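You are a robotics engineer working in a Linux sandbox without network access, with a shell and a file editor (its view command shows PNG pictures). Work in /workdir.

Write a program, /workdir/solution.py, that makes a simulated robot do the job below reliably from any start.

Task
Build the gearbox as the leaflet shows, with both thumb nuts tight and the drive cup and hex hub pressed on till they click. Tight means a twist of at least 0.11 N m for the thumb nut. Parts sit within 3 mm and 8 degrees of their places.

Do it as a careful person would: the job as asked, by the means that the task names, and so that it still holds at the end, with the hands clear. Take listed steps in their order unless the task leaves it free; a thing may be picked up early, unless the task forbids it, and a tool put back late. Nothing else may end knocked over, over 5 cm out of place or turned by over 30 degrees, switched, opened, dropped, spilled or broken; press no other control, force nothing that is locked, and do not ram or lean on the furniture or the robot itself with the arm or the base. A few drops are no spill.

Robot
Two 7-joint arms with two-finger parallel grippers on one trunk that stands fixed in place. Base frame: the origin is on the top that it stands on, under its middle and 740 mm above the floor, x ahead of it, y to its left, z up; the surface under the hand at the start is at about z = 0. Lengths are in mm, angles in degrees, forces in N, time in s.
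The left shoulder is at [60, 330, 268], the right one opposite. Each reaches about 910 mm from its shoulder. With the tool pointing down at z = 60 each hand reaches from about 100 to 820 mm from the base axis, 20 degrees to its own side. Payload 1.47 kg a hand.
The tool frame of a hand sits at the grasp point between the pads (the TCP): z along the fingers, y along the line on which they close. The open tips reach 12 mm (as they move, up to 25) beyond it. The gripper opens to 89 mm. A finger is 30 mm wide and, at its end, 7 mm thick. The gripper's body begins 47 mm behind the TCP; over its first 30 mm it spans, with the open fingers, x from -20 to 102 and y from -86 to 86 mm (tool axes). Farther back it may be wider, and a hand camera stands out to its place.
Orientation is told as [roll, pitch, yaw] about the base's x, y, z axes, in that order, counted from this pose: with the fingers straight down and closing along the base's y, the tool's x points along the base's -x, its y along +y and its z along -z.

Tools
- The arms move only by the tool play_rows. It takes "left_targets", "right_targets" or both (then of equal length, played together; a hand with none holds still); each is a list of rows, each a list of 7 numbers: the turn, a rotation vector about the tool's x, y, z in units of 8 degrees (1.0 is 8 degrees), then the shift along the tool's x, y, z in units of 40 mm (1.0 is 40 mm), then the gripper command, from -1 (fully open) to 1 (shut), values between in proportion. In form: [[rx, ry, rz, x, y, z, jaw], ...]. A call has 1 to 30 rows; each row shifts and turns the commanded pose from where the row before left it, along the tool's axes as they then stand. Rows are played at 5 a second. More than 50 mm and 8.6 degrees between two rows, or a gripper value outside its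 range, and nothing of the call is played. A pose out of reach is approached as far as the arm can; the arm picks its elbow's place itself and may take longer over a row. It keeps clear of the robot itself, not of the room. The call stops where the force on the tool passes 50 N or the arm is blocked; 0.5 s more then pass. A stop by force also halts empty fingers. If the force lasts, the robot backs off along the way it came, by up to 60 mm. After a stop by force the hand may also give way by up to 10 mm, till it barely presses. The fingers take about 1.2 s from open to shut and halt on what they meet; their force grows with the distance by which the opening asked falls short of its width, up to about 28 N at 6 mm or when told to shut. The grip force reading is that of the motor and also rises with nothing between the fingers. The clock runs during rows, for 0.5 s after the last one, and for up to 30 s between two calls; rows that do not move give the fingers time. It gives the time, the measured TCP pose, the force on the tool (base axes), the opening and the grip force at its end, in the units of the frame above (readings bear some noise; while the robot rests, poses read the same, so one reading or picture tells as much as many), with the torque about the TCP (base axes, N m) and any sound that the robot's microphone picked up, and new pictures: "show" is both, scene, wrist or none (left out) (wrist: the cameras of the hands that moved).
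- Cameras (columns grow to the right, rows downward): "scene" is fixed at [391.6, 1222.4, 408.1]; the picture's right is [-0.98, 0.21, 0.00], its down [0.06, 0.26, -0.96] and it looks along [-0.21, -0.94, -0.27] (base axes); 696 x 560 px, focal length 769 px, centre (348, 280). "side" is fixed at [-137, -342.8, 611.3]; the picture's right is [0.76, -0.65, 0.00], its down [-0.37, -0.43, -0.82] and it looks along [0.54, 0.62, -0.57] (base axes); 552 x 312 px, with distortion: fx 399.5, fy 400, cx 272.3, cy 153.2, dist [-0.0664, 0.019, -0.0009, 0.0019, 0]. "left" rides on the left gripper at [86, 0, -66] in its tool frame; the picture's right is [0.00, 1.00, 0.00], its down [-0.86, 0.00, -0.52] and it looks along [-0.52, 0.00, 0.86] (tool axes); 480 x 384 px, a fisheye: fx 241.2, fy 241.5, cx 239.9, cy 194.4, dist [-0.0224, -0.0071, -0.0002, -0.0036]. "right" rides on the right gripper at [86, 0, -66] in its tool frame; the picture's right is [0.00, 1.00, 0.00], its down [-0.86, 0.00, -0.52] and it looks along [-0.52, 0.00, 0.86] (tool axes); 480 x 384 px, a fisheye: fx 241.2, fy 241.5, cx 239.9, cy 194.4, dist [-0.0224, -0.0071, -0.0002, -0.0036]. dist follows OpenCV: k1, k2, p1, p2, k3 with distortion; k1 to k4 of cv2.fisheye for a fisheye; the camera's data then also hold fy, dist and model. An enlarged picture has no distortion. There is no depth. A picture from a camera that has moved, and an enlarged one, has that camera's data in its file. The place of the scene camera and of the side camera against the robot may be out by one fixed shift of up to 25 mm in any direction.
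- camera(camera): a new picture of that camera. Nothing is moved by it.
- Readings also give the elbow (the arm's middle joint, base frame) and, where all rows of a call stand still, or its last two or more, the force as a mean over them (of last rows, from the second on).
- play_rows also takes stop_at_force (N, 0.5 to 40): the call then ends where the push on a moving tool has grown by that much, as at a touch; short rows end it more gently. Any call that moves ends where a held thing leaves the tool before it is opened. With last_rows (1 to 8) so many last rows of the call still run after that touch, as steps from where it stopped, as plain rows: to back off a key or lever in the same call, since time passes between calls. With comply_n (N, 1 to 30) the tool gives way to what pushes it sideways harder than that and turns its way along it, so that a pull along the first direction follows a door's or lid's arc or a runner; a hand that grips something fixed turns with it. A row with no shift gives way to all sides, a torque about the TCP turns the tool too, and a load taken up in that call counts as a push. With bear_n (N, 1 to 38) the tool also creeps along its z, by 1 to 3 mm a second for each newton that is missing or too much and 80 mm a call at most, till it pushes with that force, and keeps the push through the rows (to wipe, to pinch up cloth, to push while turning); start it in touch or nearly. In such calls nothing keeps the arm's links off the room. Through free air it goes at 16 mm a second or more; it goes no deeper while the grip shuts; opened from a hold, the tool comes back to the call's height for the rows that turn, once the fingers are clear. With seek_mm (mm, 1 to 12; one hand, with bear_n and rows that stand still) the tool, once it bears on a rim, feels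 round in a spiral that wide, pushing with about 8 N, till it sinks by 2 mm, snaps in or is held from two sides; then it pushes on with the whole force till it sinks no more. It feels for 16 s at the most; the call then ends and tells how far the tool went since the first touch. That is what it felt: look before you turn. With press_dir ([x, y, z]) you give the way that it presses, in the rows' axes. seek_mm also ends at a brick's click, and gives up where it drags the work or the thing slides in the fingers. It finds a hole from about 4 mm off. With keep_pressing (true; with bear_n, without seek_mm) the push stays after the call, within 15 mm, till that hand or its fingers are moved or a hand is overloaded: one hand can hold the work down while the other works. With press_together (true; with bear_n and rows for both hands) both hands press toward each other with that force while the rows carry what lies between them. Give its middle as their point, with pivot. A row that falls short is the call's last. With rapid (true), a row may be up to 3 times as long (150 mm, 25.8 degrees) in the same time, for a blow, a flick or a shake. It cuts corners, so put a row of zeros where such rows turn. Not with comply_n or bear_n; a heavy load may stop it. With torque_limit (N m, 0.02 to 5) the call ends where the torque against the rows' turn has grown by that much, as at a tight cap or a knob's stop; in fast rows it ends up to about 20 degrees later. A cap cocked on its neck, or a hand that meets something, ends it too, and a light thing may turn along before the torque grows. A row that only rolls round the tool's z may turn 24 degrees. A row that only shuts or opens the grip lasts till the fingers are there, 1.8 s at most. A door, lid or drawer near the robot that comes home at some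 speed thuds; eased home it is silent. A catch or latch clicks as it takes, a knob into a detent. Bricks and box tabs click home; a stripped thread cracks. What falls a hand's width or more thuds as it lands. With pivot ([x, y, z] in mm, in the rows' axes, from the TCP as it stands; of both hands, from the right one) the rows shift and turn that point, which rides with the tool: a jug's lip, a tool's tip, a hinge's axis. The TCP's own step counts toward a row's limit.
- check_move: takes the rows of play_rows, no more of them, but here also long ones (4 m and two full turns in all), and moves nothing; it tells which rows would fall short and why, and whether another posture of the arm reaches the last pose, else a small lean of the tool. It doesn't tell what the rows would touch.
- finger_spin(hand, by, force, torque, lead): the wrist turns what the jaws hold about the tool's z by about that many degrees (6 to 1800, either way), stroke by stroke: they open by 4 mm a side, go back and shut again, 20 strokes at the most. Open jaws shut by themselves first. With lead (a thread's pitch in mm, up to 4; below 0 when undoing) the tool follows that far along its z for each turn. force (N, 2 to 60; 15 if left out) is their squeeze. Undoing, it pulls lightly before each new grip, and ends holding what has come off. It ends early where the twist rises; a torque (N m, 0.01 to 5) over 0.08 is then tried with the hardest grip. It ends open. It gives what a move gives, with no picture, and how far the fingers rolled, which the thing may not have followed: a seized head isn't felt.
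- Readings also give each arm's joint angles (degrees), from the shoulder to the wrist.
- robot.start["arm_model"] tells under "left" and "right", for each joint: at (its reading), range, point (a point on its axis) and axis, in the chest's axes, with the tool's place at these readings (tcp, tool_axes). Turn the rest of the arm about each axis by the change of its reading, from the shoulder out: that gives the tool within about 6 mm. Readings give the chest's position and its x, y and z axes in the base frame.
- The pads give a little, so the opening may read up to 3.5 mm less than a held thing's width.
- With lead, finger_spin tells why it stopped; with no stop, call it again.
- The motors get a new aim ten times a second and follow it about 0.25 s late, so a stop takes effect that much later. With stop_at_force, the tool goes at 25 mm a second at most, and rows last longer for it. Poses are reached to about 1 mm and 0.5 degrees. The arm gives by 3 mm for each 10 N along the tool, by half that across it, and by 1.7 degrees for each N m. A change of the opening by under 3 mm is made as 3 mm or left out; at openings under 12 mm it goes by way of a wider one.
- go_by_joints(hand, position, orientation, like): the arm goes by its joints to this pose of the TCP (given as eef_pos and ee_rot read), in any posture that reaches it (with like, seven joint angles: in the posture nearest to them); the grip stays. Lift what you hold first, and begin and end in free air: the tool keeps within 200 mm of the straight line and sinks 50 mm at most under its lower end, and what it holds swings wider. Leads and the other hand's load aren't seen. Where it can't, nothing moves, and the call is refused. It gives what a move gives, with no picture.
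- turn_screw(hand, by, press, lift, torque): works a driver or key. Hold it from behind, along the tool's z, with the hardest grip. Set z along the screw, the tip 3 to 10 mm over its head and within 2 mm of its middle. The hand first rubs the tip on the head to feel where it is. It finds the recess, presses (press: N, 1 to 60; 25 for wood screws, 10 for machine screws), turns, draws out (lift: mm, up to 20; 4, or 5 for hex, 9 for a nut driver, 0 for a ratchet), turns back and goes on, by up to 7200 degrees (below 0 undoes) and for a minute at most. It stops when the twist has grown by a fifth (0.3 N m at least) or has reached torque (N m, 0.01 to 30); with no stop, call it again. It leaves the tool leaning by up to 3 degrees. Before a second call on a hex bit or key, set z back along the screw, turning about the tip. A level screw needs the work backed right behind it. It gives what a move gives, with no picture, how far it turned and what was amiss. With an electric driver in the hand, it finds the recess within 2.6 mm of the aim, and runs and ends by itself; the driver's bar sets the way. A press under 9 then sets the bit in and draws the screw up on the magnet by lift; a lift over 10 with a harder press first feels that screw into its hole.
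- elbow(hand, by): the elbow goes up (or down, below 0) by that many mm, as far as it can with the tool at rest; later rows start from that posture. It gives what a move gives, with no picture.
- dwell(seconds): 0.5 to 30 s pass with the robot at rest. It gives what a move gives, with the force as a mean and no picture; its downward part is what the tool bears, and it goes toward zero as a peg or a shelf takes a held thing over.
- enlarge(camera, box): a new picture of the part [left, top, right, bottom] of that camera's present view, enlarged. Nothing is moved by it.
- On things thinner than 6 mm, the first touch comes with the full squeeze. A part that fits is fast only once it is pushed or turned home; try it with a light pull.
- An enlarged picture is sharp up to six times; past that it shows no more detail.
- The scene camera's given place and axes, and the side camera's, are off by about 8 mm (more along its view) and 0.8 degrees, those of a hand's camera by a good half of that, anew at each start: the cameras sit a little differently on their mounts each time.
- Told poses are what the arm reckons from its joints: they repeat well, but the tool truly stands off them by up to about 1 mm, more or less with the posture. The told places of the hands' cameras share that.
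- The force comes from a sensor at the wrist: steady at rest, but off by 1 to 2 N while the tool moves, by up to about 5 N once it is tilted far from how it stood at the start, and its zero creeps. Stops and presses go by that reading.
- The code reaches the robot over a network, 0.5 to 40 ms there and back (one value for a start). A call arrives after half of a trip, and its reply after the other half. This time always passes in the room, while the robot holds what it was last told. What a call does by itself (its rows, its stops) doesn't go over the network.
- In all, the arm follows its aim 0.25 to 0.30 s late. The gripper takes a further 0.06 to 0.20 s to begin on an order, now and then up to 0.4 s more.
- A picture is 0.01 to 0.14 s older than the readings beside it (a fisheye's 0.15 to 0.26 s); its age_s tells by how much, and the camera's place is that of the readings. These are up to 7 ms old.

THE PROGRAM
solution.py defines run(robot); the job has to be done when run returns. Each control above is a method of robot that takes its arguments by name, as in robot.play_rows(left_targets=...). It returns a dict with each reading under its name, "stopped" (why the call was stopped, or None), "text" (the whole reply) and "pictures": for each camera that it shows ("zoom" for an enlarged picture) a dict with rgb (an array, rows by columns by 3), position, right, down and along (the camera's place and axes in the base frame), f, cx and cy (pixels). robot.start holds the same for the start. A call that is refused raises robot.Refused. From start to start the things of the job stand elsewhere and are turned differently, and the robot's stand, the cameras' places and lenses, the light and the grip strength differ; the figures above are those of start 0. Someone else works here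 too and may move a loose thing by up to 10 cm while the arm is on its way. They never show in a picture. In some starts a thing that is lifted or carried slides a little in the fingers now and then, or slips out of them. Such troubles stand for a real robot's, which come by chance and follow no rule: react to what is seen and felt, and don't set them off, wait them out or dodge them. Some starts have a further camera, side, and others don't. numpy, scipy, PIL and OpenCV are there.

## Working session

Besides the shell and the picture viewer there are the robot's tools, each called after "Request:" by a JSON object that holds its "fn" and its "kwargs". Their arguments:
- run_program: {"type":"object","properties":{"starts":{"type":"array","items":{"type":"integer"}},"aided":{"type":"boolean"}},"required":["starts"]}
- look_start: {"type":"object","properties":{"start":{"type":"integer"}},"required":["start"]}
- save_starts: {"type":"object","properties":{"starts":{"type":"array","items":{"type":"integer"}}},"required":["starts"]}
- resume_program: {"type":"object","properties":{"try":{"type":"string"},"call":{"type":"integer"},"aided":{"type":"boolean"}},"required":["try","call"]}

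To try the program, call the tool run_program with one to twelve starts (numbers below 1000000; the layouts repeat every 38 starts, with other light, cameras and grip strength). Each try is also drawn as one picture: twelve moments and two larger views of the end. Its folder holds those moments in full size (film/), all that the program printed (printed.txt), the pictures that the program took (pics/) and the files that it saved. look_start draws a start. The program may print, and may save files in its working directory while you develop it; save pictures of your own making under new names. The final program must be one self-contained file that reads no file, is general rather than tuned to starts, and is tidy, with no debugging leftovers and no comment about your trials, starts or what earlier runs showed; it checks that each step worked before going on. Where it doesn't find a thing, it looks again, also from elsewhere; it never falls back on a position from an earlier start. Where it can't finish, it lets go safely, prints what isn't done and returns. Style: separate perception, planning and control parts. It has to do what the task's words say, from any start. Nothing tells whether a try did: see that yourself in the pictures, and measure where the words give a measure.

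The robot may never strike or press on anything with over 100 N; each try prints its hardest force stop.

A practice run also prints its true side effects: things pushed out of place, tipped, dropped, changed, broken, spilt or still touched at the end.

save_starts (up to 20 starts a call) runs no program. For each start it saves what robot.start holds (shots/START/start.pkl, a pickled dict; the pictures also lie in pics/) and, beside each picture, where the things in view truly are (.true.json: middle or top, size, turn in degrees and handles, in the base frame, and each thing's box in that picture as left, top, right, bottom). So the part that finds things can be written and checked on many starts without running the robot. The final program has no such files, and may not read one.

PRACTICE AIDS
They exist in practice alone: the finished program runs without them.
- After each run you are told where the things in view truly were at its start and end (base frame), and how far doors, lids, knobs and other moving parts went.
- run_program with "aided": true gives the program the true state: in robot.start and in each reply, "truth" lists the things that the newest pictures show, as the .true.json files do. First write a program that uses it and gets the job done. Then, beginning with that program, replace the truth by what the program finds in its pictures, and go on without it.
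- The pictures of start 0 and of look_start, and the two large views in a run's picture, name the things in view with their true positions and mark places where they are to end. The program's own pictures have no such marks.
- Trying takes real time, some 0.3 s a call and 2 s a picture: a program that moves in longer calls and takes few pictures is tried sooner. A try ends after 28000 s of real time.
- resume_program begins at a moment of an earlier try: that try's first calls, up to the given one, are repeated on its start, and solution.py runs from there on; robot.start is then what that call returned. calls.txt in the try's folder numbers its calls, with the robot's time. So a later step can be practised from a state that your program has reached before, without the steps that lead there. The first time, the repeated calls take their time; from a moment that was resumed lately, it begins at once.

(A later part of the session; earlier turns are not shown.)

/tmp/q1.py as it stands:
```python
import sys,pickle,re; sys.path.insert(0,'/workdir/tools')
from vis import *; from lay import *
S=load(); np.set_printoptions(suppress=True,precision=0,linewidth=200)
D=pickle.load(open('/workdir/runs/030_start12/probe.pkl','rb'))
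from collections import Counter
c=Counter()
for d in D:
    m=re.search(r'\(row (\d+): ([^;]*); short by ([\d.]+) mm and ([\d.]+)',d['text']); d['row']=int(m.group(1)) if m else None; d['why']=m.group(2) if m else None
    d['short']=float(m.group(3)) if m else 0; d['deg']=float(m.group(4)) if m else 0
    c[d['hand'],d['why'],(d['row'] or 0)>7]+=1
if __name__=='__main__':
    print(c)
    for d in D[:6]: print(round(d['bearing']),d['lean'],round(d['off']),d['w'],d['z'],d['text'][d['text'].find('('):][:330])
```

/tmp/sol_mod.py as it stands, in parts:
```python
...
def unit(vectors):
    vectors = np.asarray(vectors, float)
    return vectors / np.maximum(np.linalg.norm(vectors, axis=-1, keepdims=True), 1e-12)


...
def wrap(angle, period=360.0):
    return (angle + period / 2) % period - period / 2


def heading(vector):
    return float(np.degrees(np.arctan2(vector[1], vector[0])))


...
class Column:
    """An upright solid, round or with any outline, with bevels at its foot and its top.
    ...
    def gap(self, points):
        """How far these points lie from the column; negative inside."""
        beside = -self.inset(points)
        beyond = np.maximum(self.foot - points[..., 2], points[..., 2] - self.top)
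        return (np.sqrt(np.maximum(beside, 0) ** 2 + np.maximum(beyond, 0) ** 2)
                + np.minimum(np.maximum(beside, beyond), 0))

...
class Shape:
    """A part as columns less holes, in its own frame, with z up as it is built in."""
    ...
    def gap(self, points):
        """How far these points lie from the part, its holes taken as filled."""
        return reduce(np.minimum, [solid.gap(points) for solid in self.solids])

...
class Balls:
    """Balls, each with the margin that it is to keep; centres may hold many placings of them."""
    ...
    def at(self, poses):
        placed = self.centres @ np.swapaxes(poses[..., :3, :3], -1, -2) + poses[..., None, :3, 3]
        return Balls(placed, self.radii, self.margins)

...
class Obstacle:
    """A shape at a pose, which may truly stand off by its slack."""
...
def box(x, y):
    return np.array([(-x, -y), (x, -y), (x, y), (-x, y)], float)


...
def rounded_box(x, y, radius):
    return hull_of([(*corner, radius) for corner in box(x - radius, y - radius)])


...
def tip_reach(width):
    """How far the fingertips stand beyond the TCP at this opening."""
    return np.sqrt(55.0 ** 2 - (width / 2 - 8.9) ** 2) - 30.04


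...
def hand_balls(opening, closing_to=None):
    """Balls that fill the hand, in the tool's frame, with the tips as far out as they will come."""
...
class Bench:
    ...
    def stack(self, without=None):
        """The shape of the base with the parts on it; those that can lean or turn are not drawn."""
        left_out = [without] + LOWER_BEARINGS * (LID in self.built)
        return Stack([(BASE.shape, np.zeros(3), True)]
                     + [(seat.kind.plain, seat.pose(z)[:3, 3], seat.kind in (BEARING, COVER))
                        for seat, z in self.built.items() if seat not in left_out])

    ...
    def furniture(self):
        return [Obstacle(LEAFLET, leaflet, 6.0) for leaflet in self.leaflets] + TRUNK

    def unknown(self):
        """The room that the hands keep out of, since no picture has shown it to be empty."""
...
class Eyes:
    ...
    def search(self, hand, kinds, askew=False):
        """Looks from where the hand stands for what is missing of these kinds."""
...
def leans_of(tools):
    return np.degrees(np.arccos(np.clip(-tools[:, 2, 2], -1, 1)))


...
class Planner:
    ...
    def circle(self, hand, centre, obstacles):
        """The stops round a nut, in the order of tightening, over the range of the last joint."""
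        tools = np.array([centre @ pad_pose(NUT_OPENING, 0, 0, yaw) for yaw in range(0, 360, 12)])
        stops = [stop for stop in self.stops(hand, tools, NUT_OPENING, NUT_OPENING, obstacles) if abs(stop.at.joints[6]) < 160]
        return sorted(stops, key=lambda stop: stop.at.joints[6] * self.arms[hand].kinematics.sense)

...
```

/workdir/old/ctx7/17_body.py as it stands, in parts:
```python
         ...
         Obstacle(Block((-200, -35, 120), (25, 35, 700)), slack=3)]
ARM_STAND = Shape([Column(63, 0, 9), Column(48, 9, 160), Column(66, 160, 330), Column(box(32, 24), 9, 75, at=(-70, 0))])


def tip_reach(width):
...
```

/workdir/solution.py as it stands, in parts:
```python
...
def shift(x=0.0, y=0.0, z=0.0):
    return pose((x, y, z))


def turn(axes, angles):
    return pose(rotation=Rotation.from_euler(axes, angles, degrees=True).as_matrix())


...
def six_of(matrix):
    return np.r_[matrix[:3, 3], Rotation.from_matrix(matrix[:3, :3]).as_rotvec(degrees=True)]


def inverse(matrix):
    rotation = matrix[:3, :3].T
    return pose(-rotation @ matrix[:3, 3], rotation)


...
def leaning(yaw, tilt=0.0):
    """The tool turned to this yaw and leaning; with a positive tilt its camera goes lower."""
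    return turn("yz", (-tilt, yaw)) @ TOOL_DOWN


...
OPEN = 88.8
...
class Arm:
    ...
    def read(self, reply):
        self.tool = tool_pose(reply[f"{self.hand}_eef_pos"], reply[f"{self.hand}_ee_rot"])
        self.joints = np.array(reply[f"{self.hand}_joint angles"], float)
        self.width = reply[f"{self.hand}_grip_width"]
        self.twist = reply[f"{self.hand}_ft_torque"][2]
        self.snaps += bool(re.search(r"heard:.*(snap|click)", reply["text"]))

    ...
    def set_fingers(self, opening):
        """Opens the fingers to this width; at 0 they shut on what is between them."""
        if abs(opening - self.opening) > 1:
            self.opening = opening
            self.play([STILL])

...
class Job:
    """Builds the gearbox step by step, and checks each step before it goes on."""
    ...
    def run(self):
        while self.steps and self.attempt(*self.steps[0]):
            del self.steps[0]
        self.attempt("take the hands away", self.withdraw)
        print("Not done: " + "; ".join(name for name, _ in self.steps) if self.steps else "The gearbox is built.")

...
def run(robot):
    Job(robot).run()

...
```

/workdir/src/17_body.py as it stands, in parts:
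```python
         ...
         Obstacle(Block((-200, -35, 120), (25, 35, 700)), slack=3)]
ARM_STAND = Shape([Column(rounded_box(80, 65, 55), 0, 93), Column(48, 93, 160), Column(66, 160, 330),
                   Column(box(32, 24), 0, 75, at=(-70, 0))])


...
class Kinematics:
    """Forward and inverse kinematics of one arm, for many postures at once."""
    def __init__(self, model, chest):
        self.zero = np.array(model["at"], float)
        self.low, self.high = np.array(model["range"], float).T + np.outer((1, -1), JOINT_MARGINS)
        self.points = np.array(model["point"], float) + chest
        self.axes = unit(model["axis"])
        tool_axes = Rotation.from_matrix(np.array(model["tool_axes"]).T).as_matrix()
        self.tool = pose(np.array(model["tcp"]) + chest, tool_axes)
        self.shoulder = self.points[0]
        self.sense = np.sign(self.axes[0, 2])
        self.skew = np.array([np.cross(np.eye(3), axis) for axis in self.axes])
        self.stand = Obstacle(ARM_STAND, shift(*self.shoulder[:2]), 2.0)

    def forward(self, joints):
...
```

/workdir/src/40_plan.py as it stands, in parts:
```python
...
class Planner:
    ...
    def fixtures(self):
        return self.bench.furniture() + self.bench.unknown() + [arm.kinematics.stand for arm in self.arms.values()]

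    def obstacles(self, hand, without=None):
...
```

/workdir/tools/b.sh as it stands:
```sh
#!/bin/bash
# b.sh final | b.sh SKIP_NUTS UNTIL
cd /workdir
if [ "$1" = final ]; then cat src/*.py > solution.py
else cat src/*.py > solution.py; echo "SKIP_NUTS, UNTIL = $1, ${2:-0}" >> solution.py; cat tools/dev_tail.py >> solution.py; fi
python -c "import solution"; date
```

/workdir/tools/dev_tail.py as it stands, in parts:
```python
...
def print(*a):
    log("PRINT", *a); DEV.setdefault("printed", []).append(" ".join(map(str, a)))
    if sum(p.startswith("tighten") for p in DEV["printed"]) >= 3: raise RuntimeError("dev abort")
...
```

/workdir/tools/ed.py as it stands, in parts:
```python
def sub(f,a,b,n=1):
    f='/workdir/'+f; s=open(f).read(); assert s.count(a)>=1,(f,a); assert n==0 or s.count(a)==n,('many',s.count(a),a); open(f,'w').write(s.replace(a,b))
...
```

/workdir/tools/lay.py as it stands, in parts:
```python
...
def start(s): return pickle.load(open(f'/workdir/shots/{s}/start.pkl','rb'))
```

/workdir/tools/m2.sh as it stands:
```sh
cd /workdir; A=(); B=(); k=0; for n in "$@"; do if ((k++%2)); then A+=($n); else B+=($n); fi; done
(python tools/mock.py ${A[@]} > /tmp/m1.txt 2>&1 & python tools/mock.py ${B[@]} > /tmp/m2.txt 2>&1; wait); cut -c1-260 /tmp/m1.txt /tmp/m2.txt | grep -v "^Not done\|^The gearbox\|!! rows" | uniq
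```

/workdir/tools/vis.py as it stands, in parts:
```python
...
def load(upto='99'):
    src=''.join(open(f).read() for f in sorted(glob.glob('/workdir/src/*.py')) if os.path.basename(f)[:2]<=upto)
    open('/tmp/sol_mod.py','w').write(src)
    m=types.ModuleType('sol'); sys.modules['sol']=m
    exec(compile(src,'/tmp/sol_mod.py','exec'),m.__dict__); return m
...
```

View /workdir/v/a.png

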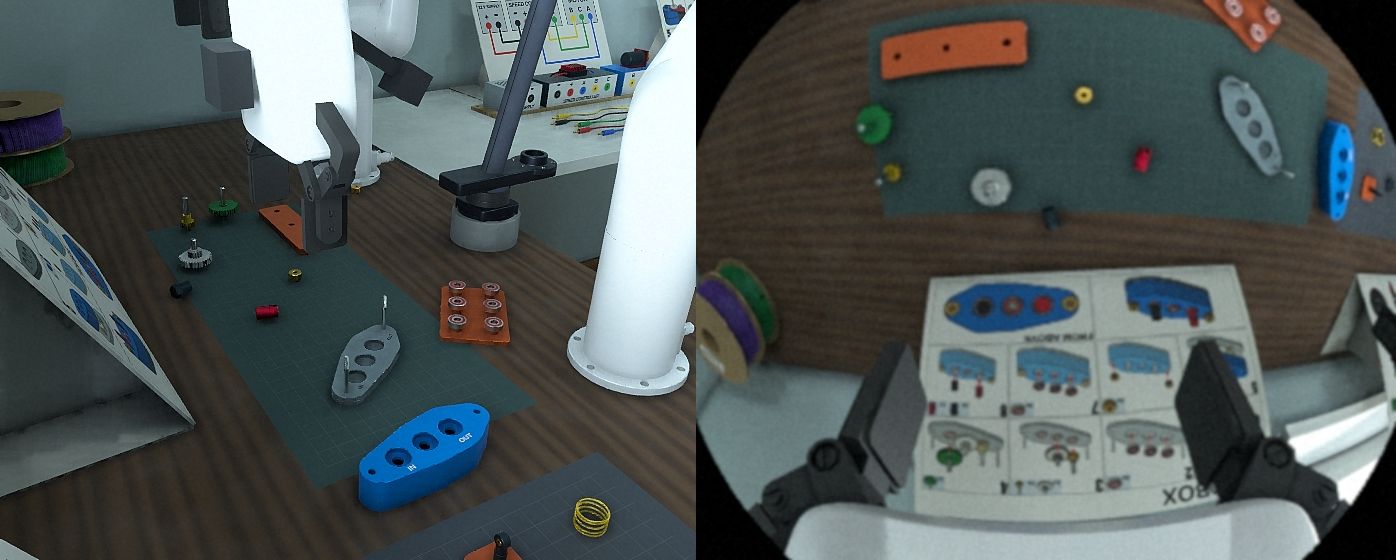

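```bash
cd /workdir && cat /tmp/pr6.py /tmp/pr7.py | head -40; cat > /tmp/q4.py <<'E'
exec(open('/tmp/q1.py').read().split("if __name__")[0])
for d in [d for d in D if d['lean']==60 and d['z']==18 and d['off']==0][:4]+[d for d in D if d['lean']==60 and d['z']==25 and d['off']==0][:4]: print(round(d['bearing']),d['w'],d['z'],d['text'][20:260])
E
python /tmp/q4.py; grep -n "def run" -A25 runs/029_start16/solution.py 2>/dev/null | tail -30; ls runs/029_start16
```

```text
exec(open('/tmp/pr3.py').read())
from scipy.optimize import differential_evolution
keep=(tr>10)&(np.hypot(T[:,0,3]-60,T[:,1,3]-330)<150)
own=(np.linalg.norm(b.centres[:,:,None]-up.centres[:,None],axis=3)-S.LINK_RADIUS-b.radii[:,None]).min(axis=(1,2))/5
cur=np.minimum(((k.stand.gap(b.centres,np.inf)-b.radii)/HB.margins).min(1),own)
print('n',keep.sum(),'bad',(keep&bad).sum(),'current: bad passed',(keep&bad&(cur>=1)).sum(),'ok refused',(keep&~bad&(cur<1)).sum())
m=keep&(cur>=1); C=b.centres[m]-(60,330,0); B=bad[m]; need=HB.radii+HB.margins+2
idx=np.r_[0:62,65:69]; C=C[:,idx]; need=need[idx]
def gap(p):
    hx,hy,h,rr,R,z1=p
    e=np.stack([np.abs(C[...,0])-hx+rr,np.abs(C[...,1])-hy+rr],-1); s=np.linalg.norm(np.maximum(e,0),axis=-1)+np.minimum(e.max(-1),0)-rr; v=C[...,2]-h
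    g1=np.hypot(np.maximum(s,0),np.maximum(v,0))+np.minimum(np.maximum(s,v),0)
    s=np.hypot(C[...,0],C[...,1])-R; v=np.maximum(z1-C[...,2],C[...,2]-330)
    g2=np.hypot(np.maximum(s,0),np.maximum(v,0))+np.minimum(np.maximum(s,v),0)
    return (np.minimum(g1,g2)-need).min(1)
def cost(p):
    g=gap(p); return 12*np.clip(1+g[B]/3,0,1).sum()+np.clip(1-g[~B]/1,0,1).sum()/2
r=differential_evolution(cost,[(55,110),(55,100),(50,140),(5,55),(60,95),(100,220)],maxiter=25,popsize=8,seed=0,polish=False)
g=gap(r.x); print(r.x,'bad passed',(g[B]>0).sum(),np.sort(g[B])[-12:],'ok refused',(g[~B]<0).sum(),'of',(~B).sum())
for t,q,x in zip(T[m][B],Q[m][B],g[B]):
    if x>0: print(f"r{np.hypot(*(t[:2,3]-(60,330))):.0f} b{S.heading(t[:2,3]-(60,330)):.0f} z{t[2,3]:.0f} lean{S.leans_of(t[None])[0]:.0f} xz{t[2,0]:.1f}",q,x)
exec(open('/tmp/pr3.py').read())
k=K['right']; kl=K['left']
# every row counts, also those behind a short one
L=[]
for d in D:
    if d['hand']!='right' or (d['why'] and 'meet' not in d['why']): continue
    m=re.search(r'fall short: row ([\d, ]+)',d['text']); bb=set(map(int,m.group(1).replace(',',' ').split())) if m else set()
    T=np.array(d['tools'][1:]); Q,ok=k.solve(T,[d['q']]*len(T))
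    L+=[(T[i],Q[i],i+1 in bb,d) for i in range(len(T)) if ok[i] and T[i][2,3]<170 and (i+1 not in bb or i+1==min(bb) or i+2 not in bb or i%3==0)]
T=np.array([s[0] for s in L]); Q=np.array([s[1] for s in L]); bad=np.array([s[2] for s in L]); oq=L[0][3]['oq']; ot=L[0][3]['otool']; print(oq)
b=HB.at(T); up,fore=k.links(Q); lu,lf=kl.links(oq[None]); print(lu.centres)
fix=np.minimum(S.leeway(b,S.TRUNK+[kl.stand]).min(0),S.leeway(fore,S.TRUNK+[kl.stand]).min(0))>=1
body=kl.body(oq,ot,88.8); cur=np.minimum(S.leeway(b,[body]).min(0),S.leeway(fore,[body]).min(0))>=1
print('n',fix.sum(),'bad',(fix&bad).sum(),'current: bad passed',(fix&bad&cur).sum(),'ok refused',(fix&~bad&~cur).sum())
for room in (0,10,20,34):
  for r0 in (80,90,100):
    o=S.Obstacle(S.Balls(lu.centres,np.array([r0,70,65])+room,None)); c=np.minimum(S.leeway(b,[o]).min(0),S.leeway(fore,[o]).min(0))>=1
    print(room,r0,'bad passed',(fix&bad&c).sum(),'ok refused',(fix&~bad&~c).sum())
G=np.linalg.norm(b.centres-lu.centres[0,0],axis=2)-HB.radii; F=np.linalg.norm(fore.centres-lu.centres[0,0],axis=2)-fore.radii
42 0 18 l short: row 25, 26 (row 25: the arm would meet the robot's body; short by 7.0 mm and 0.0 degrees; no clear posture reaches the last pose from here; it does with the tool turned by [-6.0, 23.0, -18.0] degrees about the base axes)
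-17 40 18 l short: row 25, 26 (row 25: the arm would meet the robot's body; short by 6.0 mm and 0.0 degrees; no clear posture reaches the last pose from here; it does with the tool turned by [-4.0, 23.0, 18.0] degrees about the base axes)
-99 0 18 l short: row 6, 7, 8, 9, 10, 11, 12, 13, 14, 15, 16, 17, 18, 19, 20, 21, 22, 23, 24, 25, 26 (row 6: joint 7 at its end (1 is at the shoulder); short by 151.0 mm and 35.0 degrees; no clear posture reaches the last pose from here; it does wit
-34 40 18 l short: row 24, 25, 26 (row 24: the arm would meet the robot's body; short by 4.0 mm and 0.0 degrees; no clear posture reaches the last pose from here; it does with the tool turned by [3.0, 24.0, 18.0] degrees about the base axes)
-42 0 25 l short: row 22, 23, 24, 25, 26 (row 22: the arm would meet the robot's body; short by 7.0 mm and 0.0 degrees; no clear posture reaches the last pose from here)
-5 25 25 l short: row 22, 23, 24, 25, 26 (row 22: the arm would meet the robot's body; short by 4.0 mm and 0.0 degrees; no clear posture reaches the last pose from here)
-65 0 25 l short: row 23, 24, 25, 26 (row 23: the arm would meet the robot's body; short by 7.0 mm and 0.0 degrees; no clear posture reaches the last pose from here)
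78 25 25 l short: row 6, 7, 23, 24, 25, 26 (row 6: the arm would meet the robot's body; short by 9.0 mm and 2.0 degrees; no clear posture reaches the last pose from here)
--
2567:def run(robot):
2568-    Job(robot).run()
2569-
2570:def run(robot):
2571-    import pickle, time
2572-    np.set_printoptions(suppress=True, precision=0)
2573-    J = Job(robot); R = J.arms["right"]; L = J.arms["left"]
2574-    R.rise(370 - R.tool[2, 3]); L.rise(100); J.bench.span = (30, 560); J.park("right")
2575-    L.set_fingers(34); R.set_fingers(34)
2576-    rng = np.random.default_rng(1); out = []
2577-    def to(arm, T):
2578-        q, ok = arm.kinematics.solve(T[None])
2579-        if not ok[0]: return False
2580-        r = robot.go_by_joints(hand=arm.hand, position=T[:3, 3].tolist(), orientation=orientation_of(T).tolist(), like=q[0].tolist())
2581-        arm.read(r); arm.aim = T
2582-        return not r["stopped"]
2583-    for arm, other, n in ((L, R, 70), (R, L, 50)):
2584-        J.park(other.hand)
2585-        t0 = time.time()
2586-        for k in range(n):
2587-            bearing = rng.uniform(-105, -5) if arm is L else rng.uniform(-85, -15)
2588-            way = np.array([np.cos(np.radians(bearing)), np.sin(np.radians(bearing)), 0])
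2589-            lean = rng.choice([0, 15, 30, 30, 45, 45, 60])
2590-            toward = (bearing + 180 if arm is L else 100) + rng.uniform(-50, 50)
2591-            rot = (leaning(toward + 180, lean) if rng.random() < 0.5 else leaning(toward, -lean)) if lean else leaning(rng.uniform(0, 360))
2592-            if rot[:2, 2] @ [np.cos(np.radians(toward)), np.sin(np.radians(toward))] < -1e-6: rot = turn("z", 180) @ rot
2593-            P = lambda r, z: pose(np.r_[60, 330, z] + r * way) @ rot
2594-            try:
2595-                if not to(arm, P(270, 230)): continue
calls.txt
film
film.png
pics
printed.txt
probe.pkl
solution.py
```

```bash
cd /workdir && cat > /tmp/q5.py <<'E'
exec(open('/tmp/q1.py').read().split("if __name__")[0])
L=[]
for d in D:
    if not d['row'] or d['row']<=8 or d['deg']>0.5: continue
    c=np.array([60,330 if d['hand']=='left' else -330.])
    T=d['tools'][d['row']].copy(); way=S.unit(T[:2,3]-c); T[:2,3]+=way*d['short']; T[:2,3]-=c
    L.append((T,d['w'],30,d['hand']))
D2=pickle.load(open('/workdir/runs/029_start16/probe.pkl','rb'))
for d in D2:
    m=re.search(r'\(row (\d+): ([^;]*); short by ([\d.]+) mm and ([\d.]+)',d['text'])
    if not m or d['hand']!='left' or 'body' not in m.group(2) or int(m.group(1))<3 or float(m.group(4))>0.5: continue
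    c=np.array([60,330.]); T=d['tools'][int(m.group(1))].copy(); way=S.unit(T[:2,3]-c); T[:2,3]+=way*float(m.group(3))
    b=S.hand_balls(34).at(T[None])
    if min((o.gap(b.centres,np.inf)-b.radii).min() for o in S.TRUNK)<25: continue
    T[:2,3]-=c; L.append((T,34,29,'left'))
pickle.dump(L,open('/tmp/L.pkl','wb'))
from collections import Counter; print(Counter(l[2] for l in L))
rows=[]
for T,w,p,h in L:
    if p!=29: continue
    way=S.unit(T[:2,3]); lean=S.leans_of(T[None])[0]; b=S.heading(way)
    zt=S.wrap(S.heading(T[:2,2])-S.heading(-way)); cam=S.wrap(S.heading(T[:2,0])-S.heading(-way))
    rows.append((round(lean),T[2,0]>0,round(zt),round(cam),round(b),round(T[2,3]),round(np.hypot(*T[:2,3]))))
rows.sort(); last=None
for r in rows:
    if r[:5]!=last: print(); print('lean %d camup %d off %d cam %d bearing %d:'%r[:5],end=' ')
    last=r[:5]; print('z%d r%d'%r[5:],end=' ')
E
python /tmp/q5.py
```

```text
Counter({30: 831, 29: 98})

lean 0 camup 0 off -172 cam -165 bearing -8: z130 r137 z210 r125 
lean 0 camup 0 off -113 cam -138 bearing -67: z180 r127 
lean 0 camup 0 off -113 cam -44 bearing -67: z40 r196 z44 r190 
lean 0 camup 0 off -105 cam -140 bearing -75: z140 r124 
lean 0 camup 0 off -95 cam -146 bearing -85: z140 r125 
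lean 0 camup 0 off -90 cam -118 bearing -90: z130 r137 
lean 0 camup 0 off -86 cam -153 bearing -94: z200 r122 
lean 15 camup 0 off 13 cam -167 bearing -44: z44 r104 z190 r108 z210 r95 
lean 15 camup 0 off 25 cam -155 bearing -54: z44 r105 z120 r105 
lean 15 camup 1 off 8 cam 8 bearing -74: z44 r145 z190 r155 
lean 15 camup 1 off 26 cam 26 bearing -28: z190 r139 z210 r125 
lean 15 camup 1 off 34 cam 34 bearing -59: z44 r130 z100 r139 z200 r123 
lean 30 camup 0 off -48 cam 132 bearing -84: z100 r106 
lean 30 camup 0 off -24 cam 156 bearing -81: z44 r95 
lean 30 camup 0 off -22 cam 158 bearing -33: z44 r107 z100 r110 
lean 30 camup 0 off 3 cam -177 bearing -13: z44 r106 z100 r110 
lean 30 camup 0 off 4 cam -176 bearing -33: z44 r105 z100 r109 
lean 30 camup 0 off 29 cam -151 bearing -54: z44 r110 z100 r111 
lean 30 camup 0 off 33 cam -147 bearing -22: z44 r116 z100 r121 z180 r104 
lean 30 camup 1 off -48 cam -48 bearing -46: z44 r111 
lean 30 camup 1 off -39 cam -39 bearing -63: z44 r110 z50 r125 
lean 30 camup 1 off -20 cam -20 bearing -65: z44 r118 z100 r128 z200 r108 
lean 30 camup 1 off -17 cam -17 bearing -51: z44 r119 z110 r120 z200 r105 
lean 30 camup 1 off -11 cam -11 bearing -49: z44 r119 z150 r119 z190 r109 
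lean 30 camup 1 off 23 cam 23 bearing -44: z44 r116 z100 r128 z210 r110 
lean 30 camup 1 off 48 cam 48 bearing -77: z44 r103 
lean 45 camup 0 off -47 cam 133 bearing -29: z44 r120 z90 r126 z170 r110 
lean 45 camup 0 off -31 cam 149 bearing -25: z44 r119 z90 r125 z170 r108 
lean 45 camup 0 off -5 cam 175 bearing -68: z44 r99 z210 r94 
lean 45 camup 0 off 27 cam -153 bearing -80: z44 r105 z200 r109 
lean 45 camup 0 off 34 cam -146 bearing -82: z44 r106 
lean 45 camup 0 off 38 cam -142 bearing -19: z44 r120 z90 r128 
lean 45 camup 1 off -36 cam -36 bearing -54: z44 r113 
lean 45 camup 1 off -35 cam -35 bearing -28: z44 r117 z90 r125 
lean 45 camup 1 off -35 cam -35 bearing -10: z44 r120 z90 r127 
lean 45 camup 1 off -10 cam -10 bearing -74: z44 r98 z170 r160 
lean 45 camup 1 off -8 cam -8 bearing -67: z210 r96 
lean 45 camup 1 off 13 cam 13 bearing -18: z44 r116 z170 r106 
lean 45 camup 1 off 19 cam 19 bearing -13: z44 r118 z90 r124 z170 r108 
lean 45 camup 1 off 31 cam 31 bearing -41: z44 r116 z90 r123 
lean 45 camup 1 off 34 cam 34 bearing -46: z44 r116 z90 r120 
lean 60 camup 0 off -12 cam 168 bearing -41: z44 r109 z90 r112 
lean 60 camup 0 off 11 cam -169 bearing -52: z44 r111 z100 r106 
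lean 60 camup 0 off 20 cam -160 bearing -79: z44 r105 z90 r107 
lean 60 camup 0 off 28 cam -152 bearing -76: z44 r107 z100 r104 
lean 60 camup 1 off -24 cam -24 bearing -5: z44 r119 z90 r120 z170 r105 
lean 60 camup 1 off -8 cam -8 bearing -74: z210 r93 
lean 60 camup 1 off 28 cam 28 bearing -43: z44 r116 z80 r125 z210 r106 
lean 60 camup 1 off 39 cam 39 bearing -13: z44 r121 z90 r126 z210 r106 
```

```bash
cd /workdir && python - <<'E'
s=open('solution.py').read()
s=s[:s.index("def run(robot):\n    import pickle")]
s+='''def run(robot):
    import pickle
    J = Job(robot); rng = np.random.default_rng(2); out = []
    for hand, n, w in (("right", 450, 26), ("right", 200, 0), ("left", 200, 26)):
        arm = J.arms[hand]; c = arm.kinematics.shoulder[:2]
        arm.set_fingers(w)
        b0 = heading(arm.tool[:2, 3] - c)
        for k in range(n):
            bearing = rng.uniform(-85, 78) * (1 if hand == "right" else -1)
            lean = rng.choice([30, 45, 45, 60, 60]); off = rng.uniform(-60, 60) if k % 2 else 0; down = k % 3 == 0
            low = rng.uniform(-6, 22)
            R = leaning(off + 180, lean) if down else leaning(off, -lean)
            z = low - (hand_balls(w).at(R[None]).centres[0, :4, 2] - 1).min()
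            def P(b, r, z, R):
                return shift(*c, z) @ turn("z", b) @ shift(r) @ R
            side = 1 if off > 0 else -1 if off < 0 else rng.choice([-1, 1])
            ys = (180, 180) if down else (90 * side, off + 8 * side)
            tools = [arm.tool, P(b0, 380, 250, leaning(180)), P((b0 + bearing) / 2, 380, 250, leaning(180)), P(bearing, 380, 250, leaning(180))] + [P(bearing, 380, 250, leaning(y)) for y in ys] + [P(bearing, 260, z, R)] + [P(bearing, r, z, R) for r in np.arange(142, 65, -4)]
            st = [six_of(inverse(a) @ b) for a, b in itertools.pairwise(tools)]
            rows = [[*(s[3:] / 8), *(s[:3] / 40), 1 - 2 * w / OPEN] for s in st]
            try: t = robot.check_move(**{hand + "_targets": np.array(rows).tolist()})["text"]
            except robot.Refused as e: t = "REF " + str(e)
            out.append(dict(hand=hand, tools=tools, text=t, bearing=bearing, lean=lean, off=off, w=w, z=z, low=low, down=down))
    pickle.dump(out, open("probe.pkl", "wb")); print(len(out))
'''
open('solution.py','w').write(s)
E
python -c "import solution"
```

```text
(no output)
```

Request:
{"fn": "run_program", "kwargs": {"starts": [26], "aided": true}}

```text
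start 26: the program ran to its end; ended at 9 s after 855 calls; force stops 0; side effects: none; picture: runs/032_start26/film.png
truly, at the start (base frame, mm): gearbox base middle [375.0, -255.0, 27.0], turned 31.0 degrees; skate bearing middle [260.0, -19.0, 17.0], turned -92.0 degrees; skate bearing middle [259.0, -61.0, 17.0], turned -92.0 degrees; skate bearing middle [258.0, -103.0, 17.0], turned -92.0 degrees; skate bearing middle [302.0, -21.0, 17.0], turned -92.0 degrees; skate bearing middle [301.0, -63.0, 17.0], turned -92.0 degrees; skate bearing middle [300.0, -105.0, 17.0], turned -92.0 degrees; input gear middle [372.0, -378.0, 28.0], turned 141.0 degrees; cluster gear middle [124.0, -500.0, 21.0], turned 155.0 degrees; output gear middle [338.0, -478.0, 28.0], turned 6.0 degrees; gearbox cover middle [461.0, -51.0, 16.0], turned 169.0 degrees; thumb nut middle [366.0, -140.0, 7.0], turned -162.0 degrees; thumb nut middle [390.0, -433.0, 7.0], turned -175.0 degrees; drive cup middle [417.0, -379.0, 8.0], turned -46.0 degrees; hex hub middle [83.0, -421.0, 8.0], turned 175.0 degrees; bearing rack middle [280.0, -62.0, 9.0], turned -92.0 degrees
truly, at the end (base frame, mm): gearbox base middle [375.0, -255.0, 27.0], turned 31.0 degrees; skate bearing middle [260.0, -19.0, 17.0], turned -92.0 degrees; skate bearing middle [259.0, -61.0, 17.0], turned -92.0 degrees; skate bearing middle [258.0, -103.0, 17.0], turned -92.0 degrees; skate bearing middle [302.0, -21.0, 17.0], turned -92.0 degrees; skate bearing middle [301.0, -63.0, 17.0], turned -92.0 degrees; skate bearing middle [300.0, -105.0, 17.0], turned -92.0 degrees; input gear middle [372.0, -378.0, 28.0], turned 141.0 degrees; cluster gear middle [124.0, -500.0, 21.0], turned 155.0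 degrees; output gear middle [338.0, -478.0, 28.0], turned 6.0 degrees; gearbox cover middle [461.0, -51.0, 16.0], turned 169.0 degrees; thumb nut middle [366.0, -140.0, 7.0], turned -162.0 degrees; thumb nut middle [390.0, -433.0, 7.0], turned -175.0 degrees; drive cup middle [417.0, -379.0, 8.0], turned -46.0 degrees; hex hub middle [83.0, -421.0, 8.0], turned 175.0 degrees; bearing rack middle [280.0, -62.0, 9.0], turned -92.0 degrees
850
```

```bash
cd /workdir && cat > /tmp/q6.py <<'E'
exec(open('/tmp/q1.py').read().split("if __name__")[0].replace('030_start12','032_start26'))
pts=[]
for d in D:
    if not d['row'] or d['row']<=7 or 'body' not in d['why'] or d['deg']>.5: continue
    c=np.array([60,330 if d['hand']=='left' else -330.])
    T=d['tools'][d['row']].copy(); way=S.unit(T[:2,3]-c); T[:2,3]+=way*d['short']
    b=S.hand_balls(int(d['w'])).at(T[None]); C=b.centres[0]; 
    fing=np.r_[0:26,31:57]
    rad=np.hypot(*(C[:,:2]-c).T)-b.radii
    k=fing[rad[fing].argmin()]
    u=S.unit(C[k,:2]-c); p=u*rad[k]
    pts.append((d['hand']=='left',d['bearing'],d['lean'],d['off'],d['w'],d['low'],p[0],p[1],C[k,2],rad[k],d['down'],T[2,3],np.hypot(*(T[:2,3]-c))))
A=np.array(pts,float); pickle.dump(A,open('/tmp/A.pkl','wb'))
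if __name__=='__main__':
  im=np.full((480,1400,3),255,np.uint8)
  X=lambda x,y:(int(340-y*2.8),int(400-x*2.8))
  for r in range(40,130,10): cv2.circle(im,X(0,0),int(r*2.8),(215,)*3); cv2.putText(im,str(r),X(-5,r),0,.3,(0,0,0))
  o=S.rounded_box(80,65,55); cv2.polylines(im,[np.array([X(*p) for p in o])],True,(0,0,0))
  for a in A:
    col={30:(255,0,0),45:(0,160,0),60:(0,0,255)}[int(a[2])]
    if a[5]>1: cv2.circle(im,X(a[6],a[7]),2,col,-1 if a[10]==0 else 1)
    cv2.circle(im,(int(720+(a[9]-30)*7),int(460-(a[8]+5)*8)),2,col,-1 if abs(a[1])<45 else 1)
  for r in range(30,125,10): cv2.putText(im,str(r),(int(720+(r-30)*7),475),0,.35,(0,0,0))
  for z in range(0,55,10): cv2.putText(im,str(z),(700,int(460-(z+5)*8)),0,.35,(0,0,0))
  cv2.imwrite('/workdir/v/a.png',im)
E
python /tmp/q6.py
```

```text
(no output)
```

View /workdir/v/a.png

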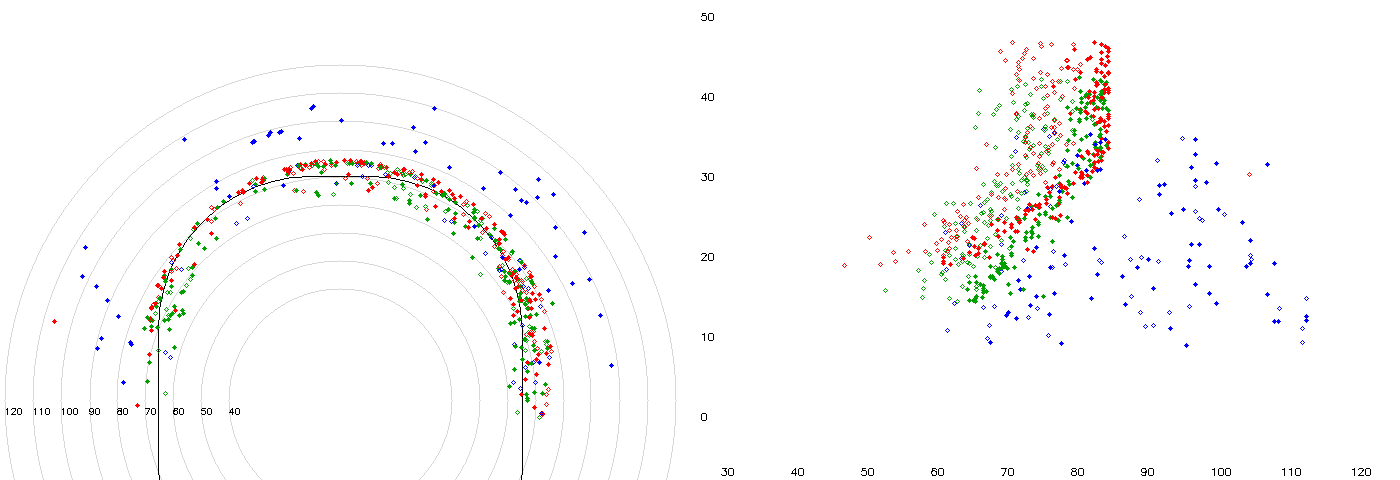

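```bash
cd /workdir && cat > /tmp/q7.py <<'E'
exec(open('/tmp/q1.py').read().split("if __name__")[0].replace('030_start12','032_start26'))
from scipy.optimize import least_squares
np.set_printoptions(precision=1)
Cs=[];M=[]
fing=np.r_[0:26,31:57]
for d in D:
    if not d['row'] or d['row']<=7 or 'body' not in d['why'] or d['deg']>.5: continue
    if d['lean']==30 and not d['down']: continue
    c=np.array([60,330 if d['hand']=='left' else -330.])
    T=d['tools'][d['row']].copy(); way=S.unit(T[:2,3]-c); T[:2,3]+=way*d['short']-c
    b=S.hand_balls(int(d['w'])).at(T[None]); Cs.append(b.centres[0][fing]); R=b.radii[fing]; M.append(d)
Cs=np.array(Cs); pickle.dump((Cs,R,M),open('/tmp/Cs.pkl','wb'))
def rbox(p,C):
    cx,cy,hx,hy,z0,rho,yaw,pitch=p
    q=(C-(cx,cy,z0))@S.turn('zy',(yaw,pitch))[:3,:3]
    e=np.stack([np.abs(q[...,0])-hx,np.abs(q[...,1])-hy,-q[...,2]],-1)
    return np.linalg.norm(np.maximum(e,0),axis=-1)+np.minimum(e.max(-1),0)-rho
def ball(p,C): return np.linalg.norm(C-p[:3],axis=-1)-p[3]
def caps(p,C):
    a,b=p[:3],p[3:6]; t=np.clip((C-a)@(b-a)/((b-a)@(b-a)),0,1); return np.linalg.norm(C-a-t[...,None]*(b-a),axis=-1)-p[6]
def two(p,C): return np.minimum(ball(p[:4],C),ball(p[4:8],C))
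def three(p,C): return np.minimum(two(p,C),ball(p[8:],C))
if __name__=='__main__':
 for name,f,x0 in (('rbox',rbox,[0,0,45,35,50,35,0,0]),('rbox',rbox,[0,0,25,15,70,60,0,0]),('ball',ball,[15,0,70,70]),('caps',caps,[15,0,60,15,0,160,66]),('caps',caps,[30,-20,50,30,20,50,50]),('two',two,[20,-15,55,55,20,15,55,55]),('three',three,[20,-25,55,45,20,25,55,45,35,0,55,45])):
  for hand in ('right','left'):
    m=np.array([d['hand']==hand for d in M])
    r=least_squares(lambda p:(f(p,Cs[m])-R).min(1),np.array(x0,float),loss='soft_l1'); e=(f(r.x,Cs[m])-R).min(1)
    print(name,hand,r.x,'res',np.percentile(e,[0,2,16,50,84,98,100]))
E
python /tmp/q7.py
```

```text
rbox right [ 14.5   0.3   5.2   3.9  71.4  72.4 -11.7  -2.6] res [-5.8 -4.8 -2.3  0.1  1.9  3.6 33.9]
rbox left [-20.9   5.8  43.7   6.1  67.2  68.6  -8.9  -3.1] res [-5.7 -4.6 -2.1  0.1  1.8  3.6  4.4]
rbox right [  0.5   2.9  19.2   3.8  72.   72.6 -10.9   0.8] res [-5.9 -4.8 -2.3  0.1  1.9  3.6 34.1]
rbox left [-23.4   6.2  45.6   5.7  72.8  69.6  -9.    3.3] res [-5.7 -4.6 -2.1  0.1  1.9  3.5  4.3]
ball right [15.6 -0.3 75.5 78.6] res [-6.1 -4.9 -2.4  0.   2.   3.5 33.5]
ball left [16.5 -0.4 75.6 78.3] res [-5.3 -5.  -2.5  0.   2.1  2.8  3.8]
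caps right [ 15.6  -0.3  75.5  15.    0.  160.   78.6] res [-6.1 -4.9 -2.4  0.   2.   3.5 33.5]
caps left [ 16.5  -0.4  75.6  15.    0.  160.   78.3] res [-5.3 -5.  -2.5  0.   2.1  2.8  3.8]
caps right [18.1 -3.6 72.5 19.1  2.5 72.4 73.8] res [-6.1 -4.9 -2.4  0.1  1.9  3.5 34.2]
caps left [18.6 -4.2 71.7 20.9  3.2 73.  72.8] res [-5.4 -4.5 -2.4  0.   2.   3.2  3.9]
two right [15.6 -0.5 74.8 78.1 41.6 21.6 55.2 41.9] res [-6.1 -4.8 -2.3  0.   1.9  3.4 34. ]
two left [ 27.9 -21.8  62.3  51.9  17.9   0.6  74.   76.2] res [-5.5 -4.6 -2.5  0.1  1.9  3.   3.5]
three right [ 21.2 -24.2  56.4  48.7  27.    9.2  67.3  63.4  16.6  -0.2  73.8  76.8] res [-6.  -4.7 -2.2  0.1  1.9  3.4 34.5]
three left [ 25.8 -15.8  67.1  59.6  26.3  16.6  63.8  56.3  31.2   0.9  65.8  61.4] res [-5.1 -4.1 -2.5  0.1  1.7  3.   4.4]
```

```bash
cd /workdir && cat > /tmp/q8.py <<'E'
exec(open('/tmp/q1.py').read().split("if __name__")[0].replace('030_start12','032_start26'))
from scipy.optimize import least_squares
np.set_printoptions(precision=1)
Ts=[];W=[];M=[]
for d in D:
    if not d['row'] or d['row']<=7 or 'body' not in d['why'] or d['deg']>.5: continue
    if d['lean']==30 and not d['down']: continue
    c=np.array([60,330 if d['hand']=='left' else -330.])
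    T=d['tools'][d['row']].copy(); way=S.unit(T[:2,3]-c); T[:2,3]+=way*d['short']-c
    Ts.append(T); W.append(d['w']); M.append(d)
for T,w,p,h in pickle.load(open('/tmp/L.pkl','rb')):
    if p==29 and S.leans_of(T[None])[0]>40 and T[2,3]<110: Ts.append(T); W.append(34); M.append(dict(p=29))
    if p==30 and S.leans_of(T[None])[0]>55 and abs(S.wrap(S.heading(T[:2,2])-S.heading(-T[:2,3])))<20: Ts.append(T); W.append(88.8); M.append(dict(p=30))
Ts=np.array(Ts); W=np.array(W,float)
def pts(x,a,b):
    return np.stack([np.einsum('nij,nj->ni',Ts[:,:3,:3],np.c_[0*W+x*sx,s*(W/2+a),S.tip_reach(W)-b])+Ts[:,:3,3] for s in (1,-1) for sx in (1,-1)],1)
def f1(p): return (np.linalg.norm(pts(0,p[0],p[1])-p[2:5],axis=-1)-p[5]).min(1)
def f2(p): return (np.linalg.norm(pts(p[6],p[0],p[1])-p[2:5],axis=-1)-p[5]).min(1)
for f,x0 in ((f1,[5,15,16,0,75,100]),(f2,[5,15,16,0,75,100,5])):
    r=least_squares(f,np.array(x0,float),loss='cauchy'); e=f(r.x); print(r.x,np.percentile(e,[0,2,16,50,84,98,100]))
    for w in (0,26,34,88.8): print('   ',w,np.percentile(e[W==w],[0,2,16,50,84,98,100]))
E
python /tmp/q8.py
```

```text
[ 2.4 13.3 15.3 -0.1 82.6 99.2] [-15.7  -7.3  -2.   -0.    2.7   4.9  35.3]
    0 [-6.9 -6.1 -1.5  0.4  2.7  4.9  9.3]
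    26 [-7.1 -4.5 -1.3  0.3  2.4  4.8 35.3]
    34 [-15.7 -15.2  -7.5  -1.7   0.6   2.3   2.4]
    88.8 [-9.2 -7.5 -6.2 -0.3  3.4  5.7 11.9]
[ 3.6  9.6 16.  -0.1 78.8 87.7  9.3] [-9.5 -5.3 -1.9  0.   2.5  4.6 35.6]
    0 [-5.4 -4.8 -1.7  0.4  2.2  5.4 12.3]
    26 [-4.7 -4.  -1.6  0.   2.   4.1 35.6]
    34 [-9.5 -9.5 -3.3 -0.8  0.6  1.5  1.8]
    88.8 [-6.9 -5.6 -4.5  0.   3.7  6.2 13.3]
```

```bash
cd /workdir && cat tools/ed.py; python - <<'E'
import sys; sys.path.insert(0,'tools')
from ed import *
sub('src/17_body.py','''ARM_STAND = Shape([Column(rounded_box(80, 65, 55), 0, 93), Column(48, 93, 160), Column(66, 160, 330),
                   Column(box(32, 24), 0, 75, at=(-70, 0))])
''','''ARM_STAND = Shape([Column(63, 0, 9), Column(48, 9, 160), Column(66, 160, 330), Column(box(32, 24), 9, 75, at=(-70, 0))])
STAND_GUARD = Balls(np.array([[16.0, 0.0, 75.0]]), np.array([79.0]), None)
''')
sub('src/17_body.py','''        self.stand = Obstacle(ARM_STAND, shift(*self.shoulder[:2]), 2.0)
''','''        self.stand, self.guard = (Obstacle(shape, shift(*self.shoulder[:2]), 1.5) for shape in (ARM_STAND, STAND_GUARD))
''')
sub('src/40_plan.py','''        return self.bench.furniture() + self.bench.unknown() + [arm.kinematics.stand for arm in self.arms.values()]
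''','''        """What does not move, with the room round each arm's stand that the robot itself keeps out of."""
        stands = [each for arm in self.arms.values() for each in (arm.kinematics.stand, arm.kinematics.guard)]
        return self.bench.furniture() + self.bench.unknown() + stands
''')
E
tools/b.sh final; cat > /tmp/q9.py <<'E'
import sys,pickle,re; sys.path.insert(0,'/workdir/tools')
from vis import *; from lay import *
S=load(); np.set_printoptions(suppress=True,precision=1,linewidth=200)
st=start(16); K={h:S.Kinematics(st['arm_model'][h],np.array(st['chest position'])) for h in S.HANDS}
for run,wf in (('032_start26',lambda d:d['w']),('030_start12',lambda d:89),('029_start16',lambda d:34)):
    G=[]
    for d in pickle.load(open(f'/workdir/runs/{run}/probe.pkl','rb')):
        m=re.search(r'\(row (\d+): ([^;]*); short by ([\d.]+) mm and ([\d.]+)',d['text'])
        if not m or 'body' not in m.group(2) or int(m.group(1))<(3 if '029' in run else 8) or float(m.group(4))>0.5 or ('029' in run and d['hand']!='left'): continue
        k=K[d['hand']]; T=d['tools'][int(m.group(1))].copy(); T[:2,3]+=S.unit(T[:2,3]-k.shoulder[:2])*float(m.group(3))
        b=S.hand_balls(int(wf(d))).at(T[None])
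        g=min((o.gap(b.centres,np.inf)-b.radii-b.margins).min() for o in [k.stand,k.guard]+S.TRUNK)
        G.append((g,S.leans_of(T[None])[0],T[2,0],T[2,3],np.hypot(*(T[:2,3]-k.shoulder[:2]))))
    G=np.array(G); print(run,len(G),np.percentile(G[:,0],[0,2,16,50,84,98,100])); print(G[G[:,0]>2][:8])
E
python /tmp/q9.py
```

```text
def sub(f,a,b,n=1):
    f='/workdir/'+f; s=open(f).read(); assert s.count(a)>=1,(f,a); assert n==0 or s.count(a)==n,('many',s.count(a),a); open(f,'w').write(s.replace(a,b))
def block(f,start,end,new):
    f='/workdir/'+f; s=open(f).read(); assert s.count(start)==1,(s.count(start),start); i=s.index(start); j=s.index(end,i+len(start)) if end else len(s); open(f,'w').write(s[:i]+new+s[j:])
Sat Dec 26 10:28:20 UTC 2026
032_start26 690 [-40.6 -21.  -12.4  -5.4  -2.3  -0.7   1.3]
[]
030_start12 834 [-52.2 -28.2 -19.4 -10.8  -3.9  -0.2   8.5]
[[  8.5  60.    0.9  25.  112.1]
 [  4.   60.    0.9  25.  122.1]
 [  4.3  60.    0.9  25.   85. ]
 [  2.6  60.    0.9  25.   81.1]
 [  4.   30.    0.5  25.  119.1]
 [  8.2  60.    0.9  25.   84.9]
 [  3.4  60.    0.9  25.   82.9]]
029_start16 118 [-69.  -42.5 -18.8  -6.3  -1.3  18.6  36.8]
[[  6.5  60.    0.9  50.  140.1]
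 [  4.4  60.    0.9  60.  160.1]
 [  3.8  60.    0.9  50.  180.1]
 [  2.2  60.    0.9 210.  106.1]
 [  4.3  45.   -0.7 170.  108. ]
 [  5.6   0.    0.  130.  137.1]
 [  6.1  45.   -0.7 200.  109.1]
 [  2.4  30.   -0.5 180.  104. ]]
```

```bash
cd /workdir; time bash tools/m2.sh 12 26 27 32 21 3
```

```text
fit the hex hub: neither hand can get at the hex hub
26 128s calls 275 swings 78 gear:r15>15 gear:l50 arc264 gear:r50 arc228 cup:r30>60
fit the OUT thumb nut: neither hand can get at the thumb nut
32 88s calls 202 swings 54 bear:l30>30 gear:r35 arc240
fit the OUT bearing in the cover: neither hand can get at the bearing
3 62s calls 270 swings 87 bear:r30>30 bear:l30>30 gear:l15>15 gear:l30>30 gear:r35 arc228 gear:l60 arc264 bear:l30>30 bear:l30>30
fit the drive cup: neither hand can get at the drive cup
12 189s calls 277 swings 84 base:l0>REST0 gear:r50 arc216 gear:r35 arc216
fit the hex hub: neither hand can get at the hex hub
27 131s calls 320 swings 99 base:l0>REST0 gear:r15>15 gear:l35 arc180 nut:r15>15 gear:l35 arc264 cup:l45>45
fit the OUT thumb nut: neither hand can get at the thumb nut
21 107s calls 182 swings 58 gear:r15>15 gear:l35 arc156
real	7m7.169s
user	11m41.922s
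sys	0m0.309s
```

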